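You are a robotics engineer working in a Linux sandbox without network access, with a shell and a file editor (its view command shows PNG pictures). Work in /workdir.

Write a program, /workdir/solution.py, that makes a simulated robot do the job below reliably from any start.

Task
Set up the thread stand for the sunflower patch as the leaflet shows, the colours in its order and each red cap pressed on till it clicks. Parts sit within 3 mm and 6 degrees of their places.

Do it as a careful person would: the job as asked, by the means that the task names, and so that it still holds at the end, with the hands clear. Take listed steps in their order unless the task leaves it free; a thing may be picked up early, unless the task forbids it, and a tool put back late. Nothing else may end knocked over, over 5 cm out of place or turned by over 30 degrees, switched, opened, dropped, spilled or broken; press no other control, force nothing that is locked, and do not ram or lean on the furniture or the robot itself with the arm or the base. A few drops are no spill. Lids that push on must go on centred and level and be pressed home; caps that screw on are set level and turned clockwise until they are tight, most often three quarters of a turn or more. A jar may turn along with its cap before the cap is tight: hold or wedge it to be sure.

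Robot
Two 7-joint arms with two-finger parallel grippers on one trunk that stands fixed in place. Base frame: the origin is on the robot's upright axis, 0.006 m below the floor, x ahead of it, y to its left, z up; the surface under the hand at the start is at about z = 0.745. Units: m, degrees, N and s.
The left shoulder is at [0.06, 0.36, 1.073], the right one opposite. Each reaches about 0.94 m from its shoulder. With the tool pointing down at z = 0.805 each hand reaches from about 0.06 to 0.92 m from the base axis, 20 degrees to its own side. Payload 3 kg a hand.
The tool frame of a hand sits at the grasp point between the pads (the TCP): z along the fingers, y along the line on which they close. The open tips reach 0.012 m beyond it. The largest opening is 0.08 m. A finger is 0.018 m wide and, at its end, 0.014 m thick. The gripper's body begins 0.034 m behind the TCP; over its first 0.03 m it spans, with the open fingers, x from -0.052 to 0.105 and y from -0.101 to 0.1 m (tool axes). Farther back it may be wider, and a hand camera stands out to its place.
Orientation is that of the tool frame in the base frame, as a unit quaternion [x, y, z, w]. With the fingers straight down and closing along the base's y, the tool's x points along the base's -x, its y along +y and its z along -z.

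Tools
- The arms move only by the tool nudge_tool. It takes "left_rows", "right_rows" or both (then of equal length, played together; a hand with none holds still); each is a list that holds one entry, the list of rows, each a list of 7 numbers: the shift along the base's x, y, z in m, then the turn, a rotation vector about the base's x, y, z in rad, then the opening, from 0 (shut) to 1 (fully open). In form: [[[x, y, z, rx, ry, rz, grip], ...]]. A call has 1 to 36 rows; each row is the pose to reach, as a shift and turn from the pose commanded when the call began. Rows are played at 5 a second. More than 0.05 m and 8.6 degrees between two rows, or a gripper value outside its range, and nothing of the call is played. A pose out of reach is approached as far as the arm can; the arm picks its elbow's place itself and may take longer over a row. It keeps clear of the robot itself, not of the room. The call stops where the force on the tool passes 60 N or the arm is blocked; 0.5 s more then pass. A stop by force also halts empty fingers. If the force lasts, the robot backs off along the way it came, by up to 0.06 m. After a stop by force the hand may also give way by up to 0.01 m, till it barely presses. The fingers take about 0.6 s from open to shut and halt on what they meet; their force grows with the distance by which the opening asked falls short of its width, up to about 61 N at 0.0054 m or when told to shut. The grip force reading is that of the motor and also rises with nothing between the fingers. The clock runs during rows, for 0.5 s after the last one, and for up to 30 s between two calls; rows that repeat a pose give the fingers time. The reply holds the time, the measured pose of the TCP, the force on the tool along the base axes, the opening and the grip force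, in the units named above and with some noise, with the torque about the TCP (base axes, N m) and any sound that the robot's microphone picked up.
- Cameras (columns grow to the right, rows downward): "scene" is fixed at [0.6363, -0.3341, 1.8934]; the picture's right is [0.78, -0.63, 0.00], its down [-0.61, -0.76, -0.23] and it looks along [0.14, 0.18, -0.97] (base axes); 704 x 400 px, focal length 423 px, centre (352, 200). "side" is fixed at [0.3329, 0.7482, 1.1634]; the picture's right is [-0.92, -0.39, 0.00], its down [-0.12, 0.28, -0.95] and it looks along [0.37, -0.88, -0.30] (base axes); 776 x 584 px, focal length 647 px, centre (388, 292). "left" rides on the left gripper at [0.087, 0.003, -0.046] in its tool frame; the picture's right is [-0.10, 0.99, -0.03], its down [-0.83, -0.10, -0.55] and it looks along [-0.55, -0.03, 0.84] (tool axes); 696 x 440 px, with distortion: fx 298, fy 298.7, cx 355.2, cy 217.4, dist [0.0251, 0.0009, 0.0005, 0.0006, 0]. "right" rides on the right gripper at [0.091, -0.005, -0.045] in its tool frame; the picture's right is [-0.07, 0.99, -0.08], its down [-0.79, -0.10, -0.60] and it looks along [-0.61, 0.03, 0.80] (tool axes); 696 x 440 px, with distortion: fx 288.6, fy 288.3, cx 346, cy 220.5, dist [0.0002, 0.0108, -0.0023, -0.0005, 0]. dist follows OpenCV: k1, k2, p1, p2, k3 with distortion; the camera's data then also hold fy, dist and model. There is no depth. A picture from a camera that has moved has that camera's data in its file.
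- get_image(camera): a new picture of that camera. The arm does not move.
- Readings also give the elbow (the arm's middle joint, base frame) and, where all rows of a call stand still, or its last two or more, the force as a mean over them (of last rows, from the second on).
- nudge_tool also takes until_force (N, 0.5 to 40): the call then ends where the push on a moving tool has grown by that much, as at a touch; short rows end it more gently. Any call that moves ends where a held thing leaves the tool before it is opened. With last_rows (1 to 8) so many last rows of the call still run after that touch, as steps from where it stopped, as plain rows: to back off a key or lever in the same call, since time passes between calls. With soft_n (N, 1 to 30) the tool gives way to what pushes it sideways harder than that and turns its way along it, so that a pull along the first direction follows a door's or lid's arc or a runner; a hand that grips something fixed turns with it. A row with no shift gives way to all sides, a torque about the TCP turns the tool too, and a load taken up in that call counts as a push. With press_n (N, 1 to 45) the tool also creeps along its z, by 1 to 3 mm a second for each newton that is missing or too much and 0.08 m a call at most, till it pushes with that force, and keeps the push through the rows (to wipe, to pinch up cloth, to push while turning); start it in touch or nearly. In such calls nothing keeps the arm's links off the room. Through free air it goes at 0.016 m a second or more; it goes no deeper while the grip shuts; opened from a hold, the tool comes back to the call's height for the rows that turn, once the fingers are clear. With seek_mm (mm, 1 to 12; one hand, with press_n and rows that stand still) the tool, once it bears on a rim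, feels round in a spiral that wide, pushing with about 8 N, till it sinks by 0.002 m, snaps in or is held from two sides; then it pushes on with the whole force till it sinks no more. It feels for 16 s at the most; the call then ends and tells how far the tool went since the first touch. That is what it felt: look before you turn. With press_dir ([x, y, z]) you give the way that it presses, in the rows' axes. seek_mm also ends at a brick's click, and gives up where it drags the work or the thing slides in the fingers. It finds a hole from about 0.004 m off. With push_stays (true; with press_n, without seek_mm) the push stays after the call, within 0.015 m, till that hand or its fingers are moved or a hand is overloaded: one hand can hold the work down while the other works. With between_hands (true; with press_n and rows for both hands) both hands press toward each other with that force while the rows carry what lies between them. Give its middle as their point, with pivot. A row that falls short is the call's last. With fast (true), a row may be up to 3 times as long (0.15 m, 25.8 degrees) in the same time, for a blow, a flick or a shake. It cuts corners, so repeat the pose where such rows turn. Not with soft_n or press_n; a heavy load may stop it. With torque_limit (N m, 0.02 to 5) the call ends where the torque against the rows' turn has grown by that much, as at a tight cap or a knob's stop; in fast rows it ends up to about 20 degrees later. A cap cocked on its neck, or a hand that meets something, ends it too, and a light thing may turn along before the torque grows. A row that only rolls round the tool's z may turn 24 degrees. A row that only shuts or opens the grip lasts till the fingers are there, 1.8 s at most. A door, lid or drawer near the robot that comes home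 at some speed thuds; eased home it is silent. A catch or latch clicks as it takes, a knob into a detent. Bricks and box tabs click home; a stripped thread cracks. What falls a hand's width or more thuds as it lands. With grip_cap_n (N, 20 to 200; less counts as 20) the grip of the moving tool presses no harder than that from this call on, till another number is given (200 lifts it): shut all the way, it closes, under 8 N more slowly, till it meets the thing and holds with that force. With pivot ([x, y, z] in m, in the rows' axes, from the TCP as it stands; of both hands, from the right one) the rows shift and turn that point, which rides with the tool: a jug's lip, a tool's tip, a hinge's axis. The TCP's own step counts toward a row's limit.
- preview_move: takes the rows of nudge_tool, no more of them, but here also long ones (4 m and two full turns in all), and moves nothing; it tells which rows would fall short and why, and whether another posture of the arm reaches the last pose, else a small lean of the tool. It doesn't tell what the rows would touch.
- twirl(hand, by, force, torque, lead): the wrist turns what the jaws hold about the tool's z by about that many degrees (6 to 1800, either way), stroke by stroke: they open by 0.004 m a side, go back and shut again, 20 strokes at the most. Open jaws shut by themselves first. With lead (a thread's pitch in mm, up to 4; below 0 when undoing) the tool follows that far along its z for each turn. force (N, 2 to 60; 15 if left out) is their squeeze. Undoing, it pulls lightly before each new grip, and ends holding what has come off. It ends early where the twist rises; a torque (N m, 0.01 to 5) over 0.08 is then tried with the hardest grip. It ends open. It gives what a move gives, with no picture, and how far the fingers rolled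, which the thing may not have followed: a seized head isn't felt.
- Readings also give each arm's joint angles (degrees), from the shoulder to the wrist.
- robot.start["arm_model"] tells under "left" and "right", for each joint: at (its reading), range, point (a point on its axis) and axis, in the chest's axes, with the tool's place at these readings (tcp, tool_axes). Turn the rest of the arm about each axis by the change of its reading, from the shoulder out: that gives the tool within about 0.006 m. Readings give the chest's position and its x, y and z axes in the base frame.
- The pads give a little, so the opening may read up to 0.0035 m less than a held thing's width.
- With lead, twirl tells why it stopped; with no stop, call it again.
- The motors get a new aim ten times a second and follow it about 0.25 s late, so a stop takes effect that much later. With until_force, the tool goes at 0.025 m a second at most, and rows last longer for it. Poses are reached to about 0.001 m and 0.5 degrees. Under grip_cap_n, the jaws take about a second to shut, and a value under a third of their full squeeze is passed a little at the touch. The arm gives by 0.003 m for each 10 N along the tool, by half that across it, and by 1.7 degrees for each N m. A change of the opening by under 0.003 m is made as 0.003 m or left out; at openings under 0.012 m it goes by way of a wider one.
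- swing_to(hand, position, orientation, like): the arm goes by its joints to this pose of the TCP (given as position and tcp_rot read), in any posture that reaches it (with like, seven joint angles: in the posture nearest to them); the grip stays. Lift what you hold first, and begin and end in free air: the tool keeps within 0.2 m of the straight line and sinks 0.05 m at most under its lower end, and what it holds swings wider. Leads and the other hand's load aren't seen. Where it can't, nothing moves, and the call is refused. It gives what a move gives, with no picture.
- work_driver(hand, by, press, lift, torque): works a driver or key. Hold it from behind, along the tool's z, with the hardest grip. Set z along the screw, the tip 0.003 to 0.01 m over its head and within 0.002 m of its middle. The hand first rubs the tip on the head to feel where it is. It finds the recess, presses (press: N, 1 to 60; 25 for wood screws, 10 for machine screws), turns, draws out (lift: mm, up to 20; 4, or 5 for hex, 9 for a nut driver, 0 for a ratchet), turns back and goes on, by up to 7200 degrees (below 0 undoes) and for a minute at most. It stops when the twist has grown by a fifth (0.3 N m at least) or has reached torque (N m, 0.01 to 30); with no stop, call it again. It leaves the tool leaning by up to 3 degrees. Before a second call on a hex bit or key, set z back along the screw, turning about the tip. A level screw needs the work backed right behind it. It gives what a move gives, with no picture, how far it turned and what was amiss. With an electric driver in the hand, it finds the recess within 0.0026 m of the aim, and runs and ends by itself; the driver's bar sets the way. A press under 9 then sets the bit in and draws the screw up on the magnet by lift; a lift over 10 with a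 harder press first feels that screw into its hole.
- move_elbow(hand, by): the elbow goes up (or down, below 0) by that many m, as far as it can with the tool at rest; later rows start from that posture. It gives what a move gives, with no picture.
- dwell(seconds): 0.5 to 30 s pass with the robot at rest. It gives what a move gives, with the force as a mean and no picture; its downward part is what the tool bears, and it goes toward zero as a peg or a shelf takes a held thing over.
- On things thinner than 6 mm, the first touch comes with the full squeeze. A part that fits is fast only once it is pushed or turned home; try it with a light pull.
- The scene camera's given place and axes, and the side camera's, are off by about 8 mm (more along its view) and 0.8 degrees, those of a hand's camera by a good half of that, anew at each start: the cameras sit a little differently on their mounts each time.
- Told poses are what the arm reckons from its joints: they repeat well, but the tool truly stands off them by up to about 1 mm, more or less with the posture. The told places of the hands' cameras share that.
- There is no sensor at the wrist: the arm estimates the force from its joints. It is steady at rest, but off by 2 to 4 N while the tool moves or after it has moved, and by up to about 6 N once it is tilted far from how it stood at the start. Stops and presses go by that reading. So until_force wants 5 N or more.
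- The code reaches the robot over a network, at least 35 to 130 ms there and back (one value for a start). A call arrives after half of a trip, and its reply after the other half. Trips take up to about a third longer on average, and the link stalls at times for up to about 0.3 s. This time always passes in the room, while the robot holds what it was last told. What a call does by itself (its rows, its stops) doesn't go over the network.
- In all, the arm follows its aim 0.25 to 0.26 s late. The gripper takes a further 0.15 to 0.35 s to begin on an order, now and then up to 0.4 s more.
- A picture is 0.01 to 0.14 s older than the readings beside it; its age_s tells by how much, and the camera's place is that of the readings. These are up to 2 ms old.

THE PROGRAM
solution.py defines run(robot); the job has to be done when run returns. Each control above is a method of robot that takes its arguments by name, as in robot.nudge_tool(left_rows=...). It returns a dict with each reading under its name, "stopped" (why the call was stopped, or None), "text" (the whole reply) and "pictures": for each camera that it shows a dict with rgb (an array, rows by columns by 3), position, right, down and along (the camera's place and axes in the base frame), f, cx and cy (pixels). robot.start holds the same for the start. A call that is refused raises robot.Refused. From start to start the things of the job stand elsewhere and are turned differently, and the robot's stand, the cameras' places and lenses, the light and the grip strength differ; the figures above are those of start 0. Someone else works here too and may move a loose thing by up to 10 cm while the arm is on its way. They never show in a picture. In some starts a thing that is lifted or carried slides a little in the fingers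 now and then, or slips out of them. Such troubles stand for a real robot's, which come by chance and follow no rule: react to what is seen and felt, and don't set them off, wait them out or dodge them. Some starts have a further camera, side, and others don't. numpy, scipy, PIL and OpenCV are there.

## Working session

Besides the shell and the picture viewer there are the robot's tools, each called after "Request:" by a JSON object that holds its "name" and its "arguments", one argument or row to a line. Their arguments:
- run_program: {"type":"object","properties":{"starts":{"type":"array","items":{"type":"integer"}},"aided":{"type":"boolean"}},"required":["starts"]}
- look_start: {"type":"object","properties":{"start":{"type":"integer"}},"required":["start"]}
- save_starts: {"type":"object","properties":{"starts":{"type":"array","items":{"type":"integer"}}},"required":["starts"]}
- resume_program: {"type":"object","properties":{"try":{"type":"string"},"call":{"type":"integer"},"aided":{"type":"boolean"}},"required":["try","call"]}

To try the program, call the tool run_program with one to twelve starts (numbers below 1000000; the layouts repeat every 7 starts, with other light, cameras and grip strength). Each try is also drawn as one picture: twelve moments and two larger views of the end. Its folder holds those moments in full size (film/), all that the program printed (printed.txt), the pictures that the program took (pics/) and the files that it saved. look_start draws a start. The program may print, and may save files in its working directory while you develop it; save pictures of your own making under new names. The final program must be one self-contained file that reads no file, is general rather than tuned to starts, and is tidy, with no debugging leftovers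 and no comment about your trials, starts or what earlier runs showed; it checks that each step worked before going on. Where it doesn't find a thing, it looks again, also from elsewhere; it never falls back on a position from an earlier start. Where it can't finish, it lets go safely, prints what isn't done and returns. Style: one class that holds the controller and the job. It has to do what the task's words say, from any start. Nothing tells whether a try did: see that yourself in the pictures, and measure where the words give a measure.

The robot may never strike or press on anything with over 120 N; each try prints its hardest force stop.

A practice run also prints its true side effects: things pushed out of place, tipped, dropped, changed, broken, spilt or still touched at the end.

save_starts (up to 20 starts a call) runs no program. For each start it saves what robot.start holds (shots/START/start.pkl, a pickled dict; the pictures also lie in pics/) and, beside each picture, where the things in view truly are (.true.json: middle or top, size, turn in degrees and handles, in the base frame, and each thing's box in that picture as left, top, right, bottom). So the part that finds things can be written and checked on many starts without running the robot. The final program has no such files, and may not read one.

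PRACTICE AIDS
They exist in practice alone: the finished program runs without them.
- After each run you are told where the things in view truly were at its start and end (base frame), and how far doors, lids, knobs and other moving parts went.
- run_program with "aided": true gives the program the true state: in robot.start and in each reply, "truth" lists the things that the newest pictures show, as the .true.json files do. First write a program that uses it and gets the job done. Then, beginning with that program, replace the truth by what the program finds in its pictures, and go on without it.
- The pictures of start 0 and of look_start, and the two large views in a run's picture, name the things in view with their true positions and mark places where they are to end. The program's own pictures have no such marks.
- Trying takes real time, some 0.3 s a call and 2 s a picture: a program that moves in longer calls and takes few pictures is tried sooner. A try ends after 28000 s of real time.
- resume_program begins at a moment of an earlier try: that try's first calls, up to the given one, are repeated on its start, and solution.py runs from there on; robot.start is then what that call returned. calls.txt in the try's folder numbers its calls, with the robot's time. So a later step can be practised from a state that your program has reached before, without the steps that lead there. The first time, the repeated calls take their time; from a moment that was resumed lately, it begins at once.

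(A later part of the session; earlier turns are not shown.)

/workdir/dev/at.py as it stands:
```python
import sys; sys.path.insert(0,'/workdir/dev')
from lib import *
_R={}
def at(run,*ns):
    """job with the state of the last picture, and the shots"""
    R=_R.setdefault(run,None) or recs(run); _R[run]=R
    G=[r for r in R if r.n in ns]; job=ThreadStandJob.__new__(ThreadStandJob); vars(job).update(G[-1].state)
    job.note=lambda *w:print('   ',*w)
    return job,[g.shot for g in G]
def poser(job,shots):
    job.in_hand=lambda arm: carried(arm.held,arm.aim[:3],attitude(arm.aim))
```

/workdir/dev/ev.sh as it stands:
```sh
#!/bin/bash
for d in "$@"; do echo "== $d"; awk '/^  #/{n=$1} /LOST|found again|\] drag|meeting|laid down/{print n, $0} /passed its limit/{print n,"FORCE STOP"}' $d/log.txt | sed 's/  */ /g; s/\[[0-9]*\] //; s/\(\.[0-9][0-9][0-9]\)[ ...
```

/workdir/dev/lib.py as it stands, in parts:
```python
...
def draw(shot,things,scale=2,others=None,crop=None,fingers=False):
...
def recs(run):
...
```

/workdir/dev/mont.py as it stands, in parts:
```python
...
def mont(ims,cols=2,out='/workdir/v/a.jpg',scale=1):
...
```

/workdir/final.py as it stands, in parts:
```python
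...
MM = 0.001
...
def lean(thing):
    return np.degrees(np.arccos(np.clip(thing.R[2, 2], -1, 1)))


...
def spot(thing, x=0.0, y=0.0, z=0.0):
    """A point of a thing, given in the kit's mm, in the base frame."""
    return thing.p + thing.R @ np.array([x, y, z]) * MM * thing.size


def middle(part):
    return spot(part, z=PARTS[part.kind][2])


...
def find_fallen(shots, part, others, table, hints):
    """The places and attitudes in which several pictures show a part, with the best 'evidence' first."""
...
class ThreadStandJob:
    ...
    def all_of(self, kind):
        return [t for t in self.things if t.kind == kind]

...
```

Request:
{"name": "run_program", "arguments": {
  "starts": [63,64,65,66,67,68,69,70,71,72,73,74]
}}

```text
start 63: the program ran to its end; ended at 614 s after 271 calls; force stops 0; side effects: none; picture: runs/032_start63/film.png
truly, at the start (base frame, m): thread stand base middle [0.8, -0.06, 0.794], turned -123.0 degrees; reel seat middle [0.691, -0.264, 0.751], turned -146.0 degrees; brown embroidery reel middle [0.704, 0.26, 0.775], turned -133.0 degrees; reel seat middle [0.525, -0.393, 0.751], turned -112.0 degrees; yellow embroidery reel middle [0.897, 0.197, 0.775], turned -112.0 degrees; reel seat middle [0.585, -0.316, 0.751], turned -66.0 degrees; green embroidery reel middle [0.627, 0.025, 0.775], turned -105.0 degrees; reel seat middle [0.647, -0.368, 0.751], turned -87.0 degrees; blue embroidery reel middle [0.828, 0.132, 0.775], turned -98.0 degrees; guide mast middle [0.897, -0.375, 0.828], turned 45.0 degrees; guide mast middle [0.85, -0.408, 0.828], turned -57.0 degrees; thread guide bar middle [0.606, -0.115, 0.752], turned -125.0 degrees; reel cap middle [0.797, -0.26, 0.752], turned -107.0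 degrees; reel cap middle [0.773, -0.302, 0.752], turned -133.0 degrees; reel cap middle [0.733, -0.396, 0.752], turned -104.0 degrees; reel cap middle [0.729, -0.488, 0.752], turned -87.0 degrees
truly, at the end (base frame, m): thread stand base middle [0.801, -0.06, 0.794], turned -123.0 degrees; reel seat middle [0.83, 0.025, 0.768], turned -112.0 degrees; brown embroidery reel middle [0.83, 0.024, 0.803], turned -168.0 degrees; reel seat middle [0.737, -0.121, 0.768], turned -59.0 degrees; yellow embroidery reel middle [0.798, -0.025, 0.803], turned -114.0 degrees; reel seat middle [0.799, -0.024, 0.768], turned -22.0 degrees; green embroidery reel middle [0.767, -0.072, 0.803], turned -74.0 degrees; reel seat middle [0.767, -0.072, 0.768], turned -42.0 degrees; blue embroidery reel middle [0.736, -0.121, 0.803], turned -68.0 degrees; guide mast middle [0.877, -0.004, 0.837], turned 110.0 degrees; guide mast middle [0.782, -0.152, 0.837], turned -37.0 degrees; thread guide bar middle [0.83, -0.079, 0.903], turned -123.0 degrees; reel cap middle [0.83, 0.024, 0.839], turned -107.0 degrees; reel cap middle [0.799, -0.024, 0.839], turned -126.0 degrees; reel cap middle [0.767, -0.072, 0.839], turned -115.0 degrees; reel cap middle [0.736, -0.121, 0.839], turned -88.0 degrees
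The thread stand is set up: brown, yellow, green, blue

start 64: the program ran to its end; ended at 689 s after 302 calls; force stops 0; side effects: none; picture: runs/032_start64/film.png
truly, at the start (base frame, m): thread stand base middle [0.768, 0.183, 0.78], turned -90.0 degrees; reel seat middle [0.584, 0.03, 0.736], turned -120.0 degrees; brown embroidery reel middle [0.716, 0.482, 0.761], turned -110.0 degrees; reel seat middle [0.626, -0.179, 0.736], turned -88.0 degrees; yellow embroidery reel middle [0.829, 0.418, 0.761], turned -65.0 degrees; reel seat middle [0.625, -0.058, 0.736], turned -65.0 degrees; green embroidery reel middle [0.594, 0.378, 0.761], turned -111.0 degrees; reel seat middle [0.72, -0.228, 0.736], turned -108.0 degrees; blue embroidery reel middle [0.717, 0.367, 0.761], turned -78.0 degrees; guide mast middle [0.856, -0.101, 0.814], turned 22.0 degrees; guide mast middle [0.876, -0.156, 0.814], turned 102.0 degrees; thread guide bar middle [0.59, 0.205, 0.737], turned -85.0 degrees; reel cap middle [0.737, -0.048, 0.737], turned -125.0 degrees; reel cap middle [0.742, 0.005, 0.737], turned -75.0 degrees; reel cap middle [0.796, -0.058, 0.737], turned -36.0 degrees; reel cap middle [0.785, -0.192, 0.737], turned -71.0 degrees
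truly, at the end (base frame, m): thread stand base middle [0.768, 0.183, 0.78], turned -90.0 degrees; reel seat middle [0.747, 0.269, 0.754], turned -127.0 degrees; brown embroidery reel middle [0.746, 0.27, 0.789], turned -164.0 degrees; reel seat middle [0.747, 0.153, 0.754], turned -52.0 degrees; yellow embroidery reel middle [0.746, 0.211, 0.789], turned -39.0 degrees; reel seat middle [0.747, 0.211, 0.754], turned -45.0 degrees; green embroidery reel middle [0.747, 0.154, 0.789], turned -91.0 degrees; reel seat middle [0.746, 0.095, 0.754], turned -89.0 degrees; blue embroidery reel middle [0.747, 0.095, 0.789], turned -31.0 degrees; guide mast middle [0.803, 0.271, 0.824], turned 65.0 degrees; guide mast middle [0.803, 0.093, 0.824], turned 132.0 degrees; thread guide bar middle [0.803, 0.182, 0.89], turned -90.0 degrees; reel cap middle [0.747, 0.211, 0.826], turned -130.0 degrees; reel cap middle [0.746, 0.27, 0.826], turned -116.0 degrees; reel cap middle [0.747, 0.153, 0.826], turned -31.0 degrees; reel cap middle [0.747, 0.095, 0.826], turned -56.0 degrees
The thread stand is set up: brown, yellow, green, blue

start 65: the program ran to its end; ended at 736 s after 321 calls; force stops 0; side effects: none; picture: runs/032_start65/film.png
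truly, at the start (base frame, m): thread stand base middle [0.782, -0.092, 0.787], turned -131.0 degrees; reel seat middle [0.56, -0.301, 0.743], turned -121.0 degrees; green embroidery reel middle [0.735, 0.116, 0.768], turned -63.0 degrees; reel seat middle [0.585, -0.384, 0.743], turned -112.0 degrees; brown embroidery reel middle [0.784, 0.249, 0.768], turned -90.0 degrees; reel seat middle [0.687, -0.334, 0.743], turned -87.0 degrees; blue embroidery reel middle [0.879, 0.091, 0.768], turned -92.0 degrees; reel seat middle [0.651, -0.442, 0.743], turned -101.0 degrees; yellow embroidery reel middle [0.924, 0.198, 0.768], turned -88.0 degrees; guide mast middle [0.848, -0.41, 0.822], turned 52.0 degrees; guide mast middle [0.847, -0.47, 0.822], turned 9.0 degrees; thread guide bar middle [0.624, -0.133, 0.744], turned -122.0 degrees; reel cap middle [0.839, -0.294, 0.744], turned -53.0 degrees; reel cap middle [0.76, -0.267, 0.744], turned -75.0 degrees; reel cap middle [0.634, -0.308, 0.744], turned -99.0 degrees; reel cap middle [0.715, -0.491, 0.744], turned -54.0 degrees
truly, at the end (base frame, m): thread stand base middle [0.783, -0.092, 0.787], turned -131.0 degrees; reel seat middle [0.825, -0.011, 0.761], turned -74.0 degrees; green embroidery reel middle [0.825, -0.011, 0.797], turned -101.0 degrees; reel seat middle [0.747, -0.1, 0.761], turned -49.0 degrees; brown embroidery reel middle [0.786, -0.055, 0.797], turned -115.0 degrees; reel seat middle [0.786, -0.055, 0.761], turned -68.0 degrees; blue embroidery reel middle [0.747, -0.1, 0.797], turned -106.0 degrees; reel seat middle [0.708, -0.145, 0.761], turned -57.0 degrees; yellow embroidery reel middle [0.707, -0.144, 0.797], turned -105.0 degrees; guide mast middle [0.869, -0.047, 0.832], turned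 89.0 degrees; guide mast middle [0.75, -0.184, 0.832], turned 36.0 degrees; thread guide bar middle [0.81, -0.115, 0.9], turned -131.0 degrees; reel cap middle [0.786, -0.055, 0.834], turned -24.0 degrees; reel cap middle [0.825, -0.011, 0.834], turned -89.0 degrees; reel cap middle [0.747, -0.1, 0.834], turned -60.0 degrees; reel cap middle [0.708, -0.144, 0.834], turned 57.0 degrees
The thread stand is set up: green, brown, blue, yellow

start 66: the program ran to its end; ended at 645 s after 283 calls; force stops 0; side effects: none; picture: runs/032_start66/film.png
truly, at the start (base frame, m): thread stand base middle [0.808, -0.103, 0.786], turned -73.0 degrees; reel seat middle [0.538, -0.237, 0.741], turned -120.0 degrees; brown embroidery reel middle [0.646, 0.163, 0.767], turned -115.0 degrees; reel seat middle [0.538, -0.351, 0.741], turned -104.0 degrees; yellow embroidery reel middle [0.785, 0.186, 0.767], turned -57.0 degrees; reel seat middle [0.621, -0.356, 0.741], turned -90.0 degrees; blue embroidery reel middle [0.702, 0.121, 0.767], turned -134.0 degrees; reel seat middle [0.584, -0.428, 0.741], turned -93.0 degrees; green embroidery reel middle [0.615, 0.069, 0.767], turned -86.0 degrees; guide mast middle [0.866, -0.357, 0.822], turned -177.0 degrees; guide mast middle [0.883, -0.415, 0.822], turned 35.0 degrees; thread guide bar middle [0.652, -0.134, 0.742], turned -104.0 degrees; reel cap middle [0.741, -0.314, 0.742], turned -135.0 degrees; reel cap middle [0.687, -0.37, 0.742], turned -91.0 degrees; reel cap middle [0.695, -0.43, 0.742], turned -115.0 degrees; reel cap middle [0.724, -0.524, 0.742], turned -51.0 degrees
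truly, at the end (base frame, m): thread stand base middle [0.808, -0.103, 0.786], turned -73.0 degrees; reel seat middle [0.761, -0.023, 0.759], turned -101.0 degrees; brown embroidery reel middle [0.761, -0.024, 0.796], turned -72.0 degrees; reel seat middle [0.778, -0.081, 0.759], turned -65.0 degrees; yellow embroidery reel middle [0.778, -0.08, 0.796], turned -114.0 degrees; reel seat middle [0.796, -0.138, 0.759], turned -34.0 degrees; blue embroidery reel middle [0.795, -0.138, 0.796], turned 176.0 degrees; reel seat middle [0.813, -0.194, 0.759], turned -54.0 degrees; green embroidery reel middle [0.812, -0.194, 0.796], turned -141.0 degrees; guide mast middle [0.815, -0.005, 0.832], turned -150.0 degrees; guide mast middle [0.869, -0.18, 0.832], turned 53.0 degrees; thread guide bar middle [0.842, -0.092, 0.9], turned -73.0 degrees; reel cap middle [0.761, -0.023, 0.834], turned -102.0 degrees; reel cap middle [0.778, -0.08, 0.834], turned -34.0 degrees; reel cap middle [0.795, -0.137, 0.834], turned -63.0 degrees; reel cap middle [0.813, -0.195, 0.834], turned -23.0 degrees
The thread stand is set up: brown, yellow, blue, green

start 67: the program ran to its end; ended at 759 s after 300 calls; force stops 0; side effects: none; picture: runs/032_start67/film.png
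truly, at the start (base frame, m): thread stand base middle [0.77, -0.036, 0.797], turned -87.0 degrees; reel seat middle [0.686, -0.215, 0.754], turned -117.0 degrees; yellow embroidery reel middle [0.867, 0.214, 0.778], turned -89.0 degrees; reel seat middle [0.579, -0.348, 0.754], turned -86.0 degrees; blue embroidery reel middle [0.677, 0.1, 0.778], turned -111.0 degrees; reel seat middle [0.614, -0.284, 0.754], turned -82.0 degrees; brown embroidery reel middle [0.787, 0.228, 0.778], turned -147.0 degrees; reel seat middle [0.643, -0.431, 0.754], turned -117.0 degrees; green embroidery reel middle [0.676, 0.202, 0.778], turned -115.0 degrees; guide mast middle [0.925, -0.332, 0.832], turned -145.0 degrees; guide mast middle [0.897, -0.382, 0.832], turned 105.0 degrees; thread guide bar middle [0.62, -0.091, 0.754], turned -79.0 degrees; reel cap middle [0.812, -0.262, 0.754], turned -136.0 degrees; reel cap middle [0.74, -0.255, 0.754], turned -67.0 degrees; reel cap middle [0.802, -0.407, 0.754], turned -120.0 degrees; reel cap middle [0.801, -0.469, 0.754], turned -90.0 degrees
truly, at the end (base frame, m): thread stand base middle [0.77, -0.036, 0.797], turned -87.0 degrees; reel seat middle [0.745, 0.05, 0.771], turned -118.0 degrees; yellow embroidery reel middle [0.745, 0.05, 0.806], turned -144.0 degrees; reel seat middle [0.75, -0.066, 0.771], turned -32.0 degrees; blue embroidery reel middle [0.748, -0.008, 0.806], turned -69.0 degrees; reel seat middle [0.747, -0.007, 0.771], turned -40.0 degrees; brown embroidery reel middle [0.75, -0.066, 0.806], turned 145.0 degrees; reel seat middle [0.753, -0.124, 0.771], turned -62.0 degrees; green embroidery reel middle [0.753, -0.124, 0.806], turned -153.0 degrees; guide mast middle [0.801, 0.055, 0.841], turned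 -89.0 degrees; guide mast middle [0.809, -0.123, 0.841], turned 116.0 degrees; thread guide bar middle [0.805, -0.034, 0.908], turned 93.0 degrees; reel cap middle [0.747, -0.008, 0.843], turned -135.0 degrees; reel cap middle [0.745, 0.05, 0.843], turned -67.0 degrees; reel cap middle [0.75, -0.066, 0.843], turned -89.0 degrees; reel cap middle [0.752, -0.124, 0.843], turned -57.0 degrees
The thread stand is set up: yellow, blue, brown, green

start 68: the program ran to its end; ended at 729 s after 315 calls; force stops 0; side effects: none; picture: runs/032_start68/film.png
truly, at the start (base frame, m): thread stand base middle [0.775, -0.109, 0.779], turned -103.0 degrees; reel seat middle [0.559, -0.302, 0.737], turned -107.0 degrees; brown embroidery reel middle [0.7, 0.214, 0.761], turned -75.0 degrees; reel seat middle [0.551, -0.415, 0.737], turned -101.0 degrees; yellow embroidery reel middle [0.826, 0.227, 0.761], turned -105.0 degrees; reel seat middle [0.633, -0.295, 0.737], turned -86.0 degrees; green embroidery reel middle [0.608, 0.067, 0.761], turned -75.0 degrees; reel seat middle [0.651, -0.402, 0.737], turned -109.0 degrees; blue embroidery reel middle [0.771, 0.077, 0.761], turned -74.0 degrees; guide mast middle [0.835, -0.383, 0.812], turned -90.0 degrees; guide mast middle [0.815, -0.436, 0.812], turned 15.0 degrees; thread guide bar middle [0.591, -0.126, 0.738], turned -101.0 degrees; reel cap middle [0.718, -0.282, 0.738], turned -73.0 degrees; reel cap middle [0.717, -0.338, 0.738], turned -77.0 degrees; reel cap middle [0.725, -0.41, 0.738], turned -127.0 degrees; reel cap middle [0.725, -0.502, 0.738], turned -122.0 degrees
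truly, at the end (base frame, m): thread stand base middle [0.775, -0.109, 0.779], turned -103.0 degrees; reel seat middle [0.761, -0.077, 0.754], turned -70.0 degrees; brown embroidery reel middle [0.774, -0.022, 0.788], turned -103.0 degrees; reel seat middle [0.735, -0.187, 0.754], turned -30.0 degrees; yellow embroidery reel middle [0.762, -0.077, 0.788], turned -134.0 degrees; reel seat middle [0.775, -0.021, 0.754], turned -84.0 degrees; green embroidery reel middle [0.749, -0.131, 0.788], turned -155.0 degrees; reel seat middle [0.749, -0.131, 0.754], turned -19.0 degrees; blue embroidery reel middle [0.735, -0.186, 0.788], turned -36.0 degrees; guide mast middle [0.828, -0.032, 0.822], turned -31.0 degrees; guide mast middle [0.788, -0.201, 0.822], turned 41.0 degrees; thread guide bar middle [0.808, -0.116, 0.886], turned -103.0 degrees; reel cap middle [0.775, -0.022, 0.824], turned -93.0 degrees; reel cap middle [0.762, -0.076, 0.824], turned -74.0 degrees; reel cap middle [0.749, -0.131, 0.824], turned -87.0 degrees; reel cap middle [0.736, -0.186, 0.824], turned -102.0 degrees
The thread stand is set up: brown, yellow, green, blue

start 69: the program ran to its end; ended at 887 s after 341 calls; force stops 0; side effects: none; picture: runs/032_start69/film.png
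truly, at the start (base frame, m): thread stand base middle [0.757, -0.036, 0.797], turned -105.0 degrees; reel seat middle [0.578, -0.272, 0.754], turned -94.0 degrees; yellow embroidery reel middle [0.937, 0.215, 0.778], turned -133.0 degrees; reel seat middle [0.569, -0.397, 0.754], turned -87.0 degrees; blue embroidery reel middle [0.849, 0.136, 0.778], turned -90.0 degrees; reel seat middle [0.688, -0.28, 0.754], turned -98.0 degrees; brown embroidery reel middle [0.617, 0.24, 0.778], turned -93.0 degrees; reel seat middle [0.636, -0.403, 0.754], turned -86.0 degrees; green embroidery reel middle [0.76, 0.216, 0.778], turned -117.0 degrees; guide mast middle [0.857, -0.256, 0.831], turned -146.0 degrees; guide mast middle [0.862, -0.313, 0.831], turned -177.0 degrees; thread guide bar middle [0.588, -0.081, 0.755], turned -99.0 degrees; reel cap middle [0.682, -0.21, 0.755], turned -121.0 degrees; reel cap middle [0.736, -0.215, 0.755], turned -143.0 degrees; reel cap middle [0.751, -0.36, 0.755], turned -130.0 degrees; reel cap middle [0.861, -0.38, 0.755], turned -93.0 degrees
truly, at the end (base frame, m): thread stand base middle [0.757, -0.036, 0.797], turned -105.0 degrees; reel seat middle [0.759, 0.052, 0.771], turned -72.0 degrees; yellow embroidery reel middle [0.759, 0.053, 0.806], turned -167.0 degrees; reel seat middle [0.729, -0.058, 0.771], turned -68.0 degrees; blue embroidery reel middle [0.744, -0.002, 0.806], turned -66.0 degrees; reel seat middle [0.744, -0.003, 0.771], turned -57.0 degrees; brown embroidery reel middle [0.728, -0.058, 0.806], turned -70.0 degrees; reel seat middle [0.713, -0.113, 0.771], turned -44.0 degrees; green embroidery reel middle [0.713, -0.113, 0.806], turned -106.0 degrees; guide mast middle [0.808, -0.028, 0.771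], turned -158.0 degrees; guide mast middle [0.813, 0.04, 0.84], turned -152.0 degrees; thread guide bar middle [0.588, -0.081, 0.755], turned -99.0 degrees; reel cap middle [0.759, 0.053, 0.842], turned -144.0 degrees; reel cap middle [0.744, -0.002, 0.842], turned -90.0 degrees; reel cap middle [0.729, -0.058, 0.842], turned -121.0 degrees; reel cap middle [0.714, -0.113, 0.842], turned -70.0 degrees
Stopped: a mast could not be brought into its place
Not done: the steps for mast, bar

start 70: the program ran to its end; ended at 818 s after 341 calls; force stops 1, the hardest at 60 N; side effects: none; picture: runs/032_start70/film.png
truly, at the start (base frame, m): thread stand base middle [0.8, -0.06, 0.794], turned -123.0 degrees; reel seat middle [0.691, -0.264, 0.751], turned -146.0 degrees; brown embroidery reel middle [0.704, 0.26, 0.775], turned -133.0 degrees; reel seat middle [0.525, -0.393, 0.751], turned -112.0 degrees; yellow embroidery reel middle [0.897, 0.197, 0.775], turned -112.0 degrees; reel seat middle [0.585, -0.316, 0.751], turned -66.0 degrees; green embroidery reel middle [0.627, 0.025, 0.775], turned -105.0 degrees; reel seat middle [0.647, -0.369, 0.751], turned -87.0 degrees; blue embroidery reel middle [0.828, 0.132, 0.775], turned -98.0 degrees; guide mast middle [0.897, -0.375, 0.828], turned 45.0 degrees; guide mast middle [0.849, -0.408, 0.828], turned -57.0 degrees; thread guide bar middle [0.606, -0.115, 0.752], turned -126.0 degrees; reel cap middle [0.797, -0.26, 0.752], turned -107.0 degrees; reel cap middle [0.773, -0.302, 0.752], turned -133.0 degrees; reel cap middle [0.733, -0.396, 0.752], turned -105.0 degrees; reel cap middle [0.729, -0.488, 0.752], turned -87.0 degrees
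truly, at the end (base frame, m): thread stand base middle [0.801, -0.06, 0.794], turned -123.0 degrees; reel seat middle [0.799, -0.025, 0.768], turned -123.0 degrees; brown embroidery reel middle [0.83, 0.024, 0.803], turned -167.0 degrees; reel seat middle [0.736, -0.121, 0.768], turned -58.0 degrees; yellow embroidery reel middle [0.798, -0.024, 0.803], turned -109.0 degrees; reel seat middle [0.83, 0.024, 0.768], turned -9.0 degrees; green embroidery reel middle [0.768, -0.072, 0.803], turned -81.0 degrees; reel seat middle [0.768, -0.073, 0.768], turned -48.0 degrees; blue embroidery reel middle [0.737, -0.121, 0.803], turned -61.0 degrees; guide mast middle [0.877, -0.004, 0.837], turned 110.0 degrees; guide mast middle [0.782, -0.153, 0.837], turned -37.0 degrees; thread guide bar middle [0.83, -0.079, 0.903], turned -123.0 degrees; reel cap middle [0.829, 0.024, 0.839], turned -107.0 degrees; reel cap middle [0.798, -0.025, 0.839], turned -155.0 degrees; reel cap middle [0.767, -0.073, 0.839], turned -155.0 degrees; reel cap middle [0.736, -0.121, 0.839], turned -129.0 degrees
The thread stand is set up: brown, yellow, green, blue

start 71: the program ran to its end; ended at 1248 s after 519 calls; force stops 0; side effects: none; picture: runs/032_start71/film.png
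truly, at the start (base frame, m): thread stand base middle [0.768, 0.183, 0.78], turned -90.0 degrees; reel seat middle [0.584, 0.03, 0.736], turned -120.0 degrees; brown embroidery reel middle [0.716, 0.482, 0.761], turned -110.0 degrees; reel seat middle [0.626, -0.179, 0.736], turned -88.0 degrees; yellow embroidery reel middle [0.829, 0.418, 0.761], turned -65.0 degrees; reel seat middle [0.625, -0.058, 0.736], turned -65.0 degrees; green embroidery reel middle [0.594, 0.378, 0.761], turned -111.0 degrees; reel seat middle [0.72, -0.228, 0.736], turned -108.0 degrees; blue embroidery reel middle [0.717, 0.367, 0.761], turned -78.0 degrees; guide mast middle [0.856, -0.101, 0.814], turned 22.0 degrees; guide mast middle [0.876, -0.156, 0.814], turned 102.0 degrees; thread guide bar middle [0.59, 0.205, 0.737], turned -85.0 degrees; reel cap middle [0.737, -0.048, 0.737], turned -125.0 degrees; reel cap middle [0.742, 0.005, 0.737], turned -75.0 degrees; reel cap middle [0.796, -0.058, 0.737], turned -36.0 degrees; reel cap middle [0.785, -0.192, 0.737], turned -71.0 degrees
truly, at the end (base frame, m): thread stand base middle [0.864, 0.183, 0.78], turned -91.0 degrees; reel seat middle [0.844, 0.271, 0.754], turned -124.0 degrees; brown embroidery reel middle [0.845, 0.27, 0.789], turned -157.0 degrees; reel seat middle [0.842, 0.154, 0.754], turned -74.0 degrees; yellow embroidery reel middle [0.843, 0.213, 0.789], turned -38.0 degrees; reel seat middle [0.843, 0.213, 0.754], turned -54.0 degrees; green embroidery reel middle [0.842, 0.155, 0.789], turned -85.0 degrees; reel seat middle [0.84, 0.096, 0.754], turned -56.0 degrees; blue embroidery reel middle [0.841, 0.097, 0.789], turned -58.0 degrees; guide mast middle [0.9, 0.272, 0.824], turned 68.0 degrees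; guide mast middle [0.897, 0.093, 0.824], turned 141.0 degrees; thread guide bar middle [0.65, -0.001, 0.737], turned -90.0 degrees; reel cap middle [0.843, 0.213, 0.826], turned -120.0 degrees; reel cap middle [0.844, 0.271, 0.826], turned -124.0 degrees; reel cap middle [0.842, 0.155, 0.826], turned -40.0 degrees; reel cap middle [0.841, 0.096, 0.826], turned -24.0 degrees
Stopped: a bar could not be brought into its place
Not done: the steps for bar

start 72: the program ran to its end; ended at 620 s after 271 calls; force stops 0; side effects: none; picture: runs/032_start72/film.png
truly, at the start (base frame, m): thread stand base middle [0.782, -0.091, 0.787], turned -131.0 degrees; reel seat middle [0.56, -0.301, 0.743], turned -121.0 degrees; green embroidery reel middle [0.735, 0.117, 0.768], turned -63.0 degrees; reel seat middle [0.585, -0.384, 0.743], turned -112.0 degrees; brown embroidery reel middle [0.784, 0.249, 0.768], turned -90.0 degrees; reel seat middle [0.687, -0.334, 0.743], turned -87.0 degrees; blue embroidery reel middle [0.878, 0.091, 0.768], turned -92.0 degrees; reel seat middle [0.651, -0.442, 0.743], turned -101.0 degrees; yellow embroidery reel middle [0.924, 0.198, 0.768], turned -88.0 degrees; guide mast middle [0.848, -0.41, 0.822], turned 52.0 degrees; guide mast middle [0.848, -0.469, 0.822], turned 9.0 degrees; thread guide bar middle [0.624, -0.133, 0.744], turned -122.0 degrees; reel cap middle [0.839, -0.294, 0.744], turned -53.0 degrees; reel cap middle [0.76, -0.267, 0.744], turned -75.0 degrees; reel cap middle [0.634, -0.307, 0.744], turned -99.0 degrees; reel cap middle [0.715, -0.491, 0.744], turned -54.0 degrees
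truly, at the end (base frame, m): thread stand base middle [0.783, -0.091, 0.787], turned -131.0 degrees; reel seat middle [0.825, -0.01, 0.761], turned -65.0 degrees; green embroidery reel middle [0.825, -0.01, 0.797], turned -99.0 degrees; reel seat middle [0.747, -0.099, 0.761], turned -46.0 degrees; brown embroidery reel middle [0.786, -0.055, 0.797], turned -114.0 degrees; reel seat middle [0.786, -0.055, 0.761], turned -62.0 degrees; blue embroidery reel middle [0.748, -0.099, 0.797], turned -103.0 degrees; reel seat middle [0.708, -0.143, 0.761], turned -55.0 degrees; yellow embroidery reel middle [0.708, -0.144, 0.797], turned -103.0 degrees; guide mast middle [0.869, -0.046, 0.832], turned 89.0 degrees; guide mast middle [0.75, -0.183, 0.832], turned 36.0 degrees; thread guide bar middle [0.809, -0.115, 0.9], turned -131.0 degrees; reel cap middle [0.786, -0.055, 0.834], turned -36.0 degrees; reel cap middle [0.825, -0.01, 0.834], turned -77.0 degrees; reel cap middle [0.747, -0.099, 0.834], turned -91.0 degrees; reel cap middle [0.708, -0.144, 0.834], turned -59.0 degrees
The thread stand is set up: green, brown, blue, yellow

start 73: the program ran to its end; ended at 616 s after 274 calls; force stops 0; side effects: none; picture: runs/032_start73/film.png
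truly, at the start (base frame, m): thread stand base middle [0.808, -0.103, 0.786], turned -73.0 degrees; reel seat middle [0.538, -0.237, 0.741], turned -120.0 degrees; brown embroidery reel middle [0.646, 0.163, 0.767], turned -115.0 degrees; reel seat middle [0.538, -0.351, 0.741], turned -104.0 degrees; yellow embroidery reel middle [0.785, 0.186, 0.767], turned -57.0 degrees; reel seat middle [0.621, -0.356, 0.741], turned -90.0 degrees; blue embroidery reel middle [0.702, 0.121, 0.767], turned -134.0 degrees; reel seat middle [0.584, -0.428, 0.741], turned -93.0 degrees; green embroidery reel middle [0.615, 0.069, 0.767], turned -86.0 degrees; guide mast middle [0.866, -0.357, 0.822], turned -177.0 degrees; guide mast middle [0.883, -0.415, 0.822], turned 35.0 degrees; thread guide bar middle [0.652, -0.134, 0.742], turned -104.0 degrees; reel cap middle [0.741, -0.314, 0.742], turned -135.0 degrees; reel cap middle [0.687, -0.37, 0.742], turned -91.0 degrees; reel cap middle [0.695, -0.43, 0.742], turned -115.0 degrees; reel cap middle [0.724, -0.524, 0.742], turned -51.0 degrees
truly, at the end (base frame, m): thread stand base middle [0.807, -0.102, 0.786], turned -73.0 degrees; reel seat middle [0.759, -0.022, 0.759], turned -76.0 degrees; brown embroidery reel middle [0.76, -0.022, 0.796], turned -72.0 degrees; reel seat middle [0.777, -0.079, 0.759], turned -32.0 degrees; yellow embroidery reel middle [0.777, -0.08, 0.796], turned -111.0 degrees; reel seat middle [0.794, -0.136, 0.759], turned -33.0 degrees; blue embroidery reel middle [0.794, -0.136, 0.796], turned 173.0 degrees; reel seat middle [0.812, -0.193, 0.759], turned -53.0 degrees; green embroidery reel middle [0.812, -0.193, 0.796], turned -133.0 degrees; guide mast middle [0.815, -0.003, 0.832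], turned -150.0 degrees; guide mast middle [0.868, -0.179, 0.832], turned 53.0 degrees; thread guide bar middle [0.842, -0.091, 0.9], turned -73.0 degrees; reel cap middle [0.76, -0.022, 0.834], turned -104.0 degrees; reel cap middle [0.777, -0.079, 0.834], turned -40.0 degrees; reel cap middle [0.795, -0.137, 0.834], turned -63.0 degrees; reel cap middle [0.812, -0.194, 0.834], turned -31.0 degrees
The thread stand is set up: brown, yellow, blue, green

start 74: the program ran to its end; ended at 674 s after 288 calls; force stops 1, the hardest at 60 N; side effects: none; picture: runs/032_start74/film.png
truly, at the start (base frame, m): thread stand base middle [0.77, -0.036, 0.797], turned -87.0 degrees; reel seat middle [0.686, -0.215, 0.754], turned -117.0 degrees; yellow embroidery reel middle [0.867, 0.213, 0.778], turned -89.0 degrees; reel seat middle [0.579, -0.349, 0.754], turned -86.0 degrees; blue embroidery reel middle [0.677, 0.099, 0.778], turned -111.0 degrees; reel seat middle [0.614, -0.284, 0.754], turned -82.0 degrees; brown embroidery reel middle [0.787, 0.227, 0.778], turned -147.0 degrees; reel seat middle [0.643, -0.431, 0.754], turned -117.0 degrees; green embroidery reel middle [0.676, 0.202, 0.778], turned -115.0 degrees; guide mast middle [0.925, -0.332, 0.832], turned -145.0 degrees; guide mast middle [0.897, -0.383, 0.832], turned 105.0 degrees; thread guide bar middle [0.62, -0.091, 0.754], turned -79.0 degrees; reel cap middle [0.812, -0.262, 0.754], turned -136.0 degrees; reel cap middle [0.74, -0.256, 0.754], turned -67.0 degrees; reel cap middle [0.802, -0.407, 0.754], turned -120.0 degrees; reel cap middle [0.801, -0.469, 0.754], turned -90.0 degrees
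truly, at the end (base frame, m): thread stand base middle [0.77, -0.036, 0.797], turned -87.0 degrees; reel seat middle [0.744, 0.05, 0.771], turned -109.0 degrees; yellow embroidery reel middle [0.745, 0.05, 0.806], turned -140.0 degrees; reel seat middle [0.75, -0.066, 0.771], turned -41.0 degrees; blue embroidery reel middle [0.747, -0.007, 0.806], turned -77.0 degrees; reel seat middle [0.747, -0.007, 0.771], turned -37.0 degrees; brown embroidery reel middle [0.75, -0.065, 0.806], turned -137.0 degrees; reel seat middle [0.752, -0.123, 0.771], turned -60.0 degrees; green embroidery reel middle [0.752, -0.125, 0.806], turned -159.0 degrees; guide mast middle [0.8, 0.055, 0.841], turned -103.0 degrees; guide mast middle [0.809, -0.123, 0.841], turned 126.0 degrees; thread guide bar middle [0.805, -0.035, 0.908], turned 92.0 degrees; reel cap middle [0.747, -0.008, 0.843], turned -142.0 degrees; reel cap middle [0.744, 0.05, 0.843], turned -67.0 degrees; reel cap middle [0.75, -0.066, 0.843], turned -94.0 degrees; reel cap middle [0.752, -0.124, 0.843], turned -55.0 degrees
The thread stand is set up: yellow, blue, brown, green
```

```bash
cd /workdir && dev/ev.sh runs/032_* | grep -v '^$' | cut -c1-330; grep "^\[" runs/032_start71/log.txt | awk '/plan bar/{p=1} p' | head -14 | cut -c1-150
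```

```text
== runs/032_start63
== runs/032_start64
#66 found seat [ 0.692 -0.177 0.731] 0.000|
== runs/032_start65
#35 LOST seat|#42 found seat [ 0.56 -0.299 0.735] 0.000|#214 LOST cap|#221 found cap [ 0.758 -0.398 0.748] 180.000|#227 meeting 2.761|#299 LOST bar|#306 found bar [ 0.650 -0.129 0.735] 0.000|
== runs/032_start66
#63 found seat [ 0.685 -0.305 0.735] 0.000|
== runs/032_start67
#48 found seat [ 0.664 -0.337 0.746] 0.000|
== runs/032_start68
#88 found seat [ 0.575 -0.369 0.730] 0.000|
== runs/032_start69
#198 LOST cap|#205 found cap [ 0.609 -0.367 0.761] 180.000|#210 meeting 2.802|#250 LOST mast|#323 found mast [0.779 0.037 0.772 ] 95.774|
== runs/032_start70
#40 found seat [ 0.712 -0.336 0.744] 0.000|#197 LOST cap|#205 found cap [ 0.767 -0.336 0.756] 180.000|#212 meeting 2.756|#247 LOST cap|#254 found cap [ 0.785 -0.363 0.744] 0.000|#274 FORCE STOP|#319 LOST bar|#326 found bar [ 0.678 -0.076 0.744] 0.000|
== runs/032_start71
#41 found stand [0.864 0.183 0.729] 0.000|
== runs/032_start72
== runs/032_start73
== runs/032_start74
#177 FORCE STOP|#273 found bar [ 0.611 -0.012 0.748] 0.000|
[71] plan bar 0 left 2.3715 [ 0.5895  0.2044  0.7445 95.2727 15.      0.    ] 
[71] measure bar [0.1982 0.5692 0.4138] 0.8786 1.0000
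[71] gripped bar 16.5000 17.4151 [-0.0939 -0.1717  0.8655]
[72] own bar [ 0.2048 -0.0972  0.3123] 0.6256
[74] hold bar [0.1142 0.5867 1.0696] [-0.0422  0.0833  0.1255] 0.2488 0.2936 0.8103
[74] down 1.5599 of 0.0000 early 0.0000 [0.6516 0.0657]
[74] placed bar [ 0.3909 -0.4411  1.0914] 0.1144 0.8027 1.0000
[89] plan bar 0 left 2.3715 [ 0.65   -0.      0.7445 90.     15.      0.    ] 
[89] measure stand [0. 0. 0.] 0.0000 0.0000
[89] measure bar [ 0.4112 -0.4911  0.3656] 0.8531 1.0000
[89] gripped bar 16.5000 17.4151 [-0.0112 -0.3089  0.5655]
[90] own bar [0.0755 0.2555 0.979 ] 0.7076
[90] down 1.4368 of 0.0000 early 0.0000 [ 0.2923 -0.4108]
[90] placed bar [ 0.0217 -0.3598  1.2572] 0.1854 0.8744 1.0000
```

```bash
cd /workdir && grep "candidate" runs/032_start69/log.txt | tail -7; cat > /tmp/a.py <<'E'
import sys; sys.path.insert(0,'dev')
from at import *
ims=[]
N=[r.n for r in recs('032_start69') if r.n>250]
for ns in (N[:3],N[-3:]):
    job,shots=at('032_start69',*ns)
    m=[t for t in job.all_of('mast') if not t.place][0]
    others=job.others(m)
    f=find_fallen(shots,m,others,job.table,[])[0]
    print(ns,middle(f),lean(f),f.evidence,job.table,[((p-job.stand.p)@job.stand.R/MM/job.size).round() for p in (f.p,spot(f,z=156))])
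    ims+=[draw(s,[f],1,others,crop=([.808,-.028,.771],150)) for s in shots]
mont(ims,3)
E
OMP_NUM_THREADS=1 python3 /tmp/a.py
```

```text
[42] candidate [ 0.6097 -0.3673  0.7612] 180.0000 0.7000
[97] candidate [0.7786 0.0402 0.7705] 93.1396 0.2755
[101] candidate [0.7814 0.0334 0.7705] 91.9751 0.2604
[105] candidate [ 0.8361 -0.1009  0.7662] 85.8506 0.1755
[135] candidate [0.7791 0.0371 0.772 ] 95.7740 0.2685
[253, 255, 258] [ 0.8079 -0.0277  0.7664] 93.13961538512284 0.27547381181037056 0.7488206245065591 [array([-84.,   2.,  23.]), array([ 37., 100.,  14.])]
[333, 335, 340] [ 0.807  -0.0336  0.7644] 93.69887178817606 0.41893994763493536 0.7488206245065591 [array([-79.,   5.,  21.]), array([46., 97., 11.])]
```

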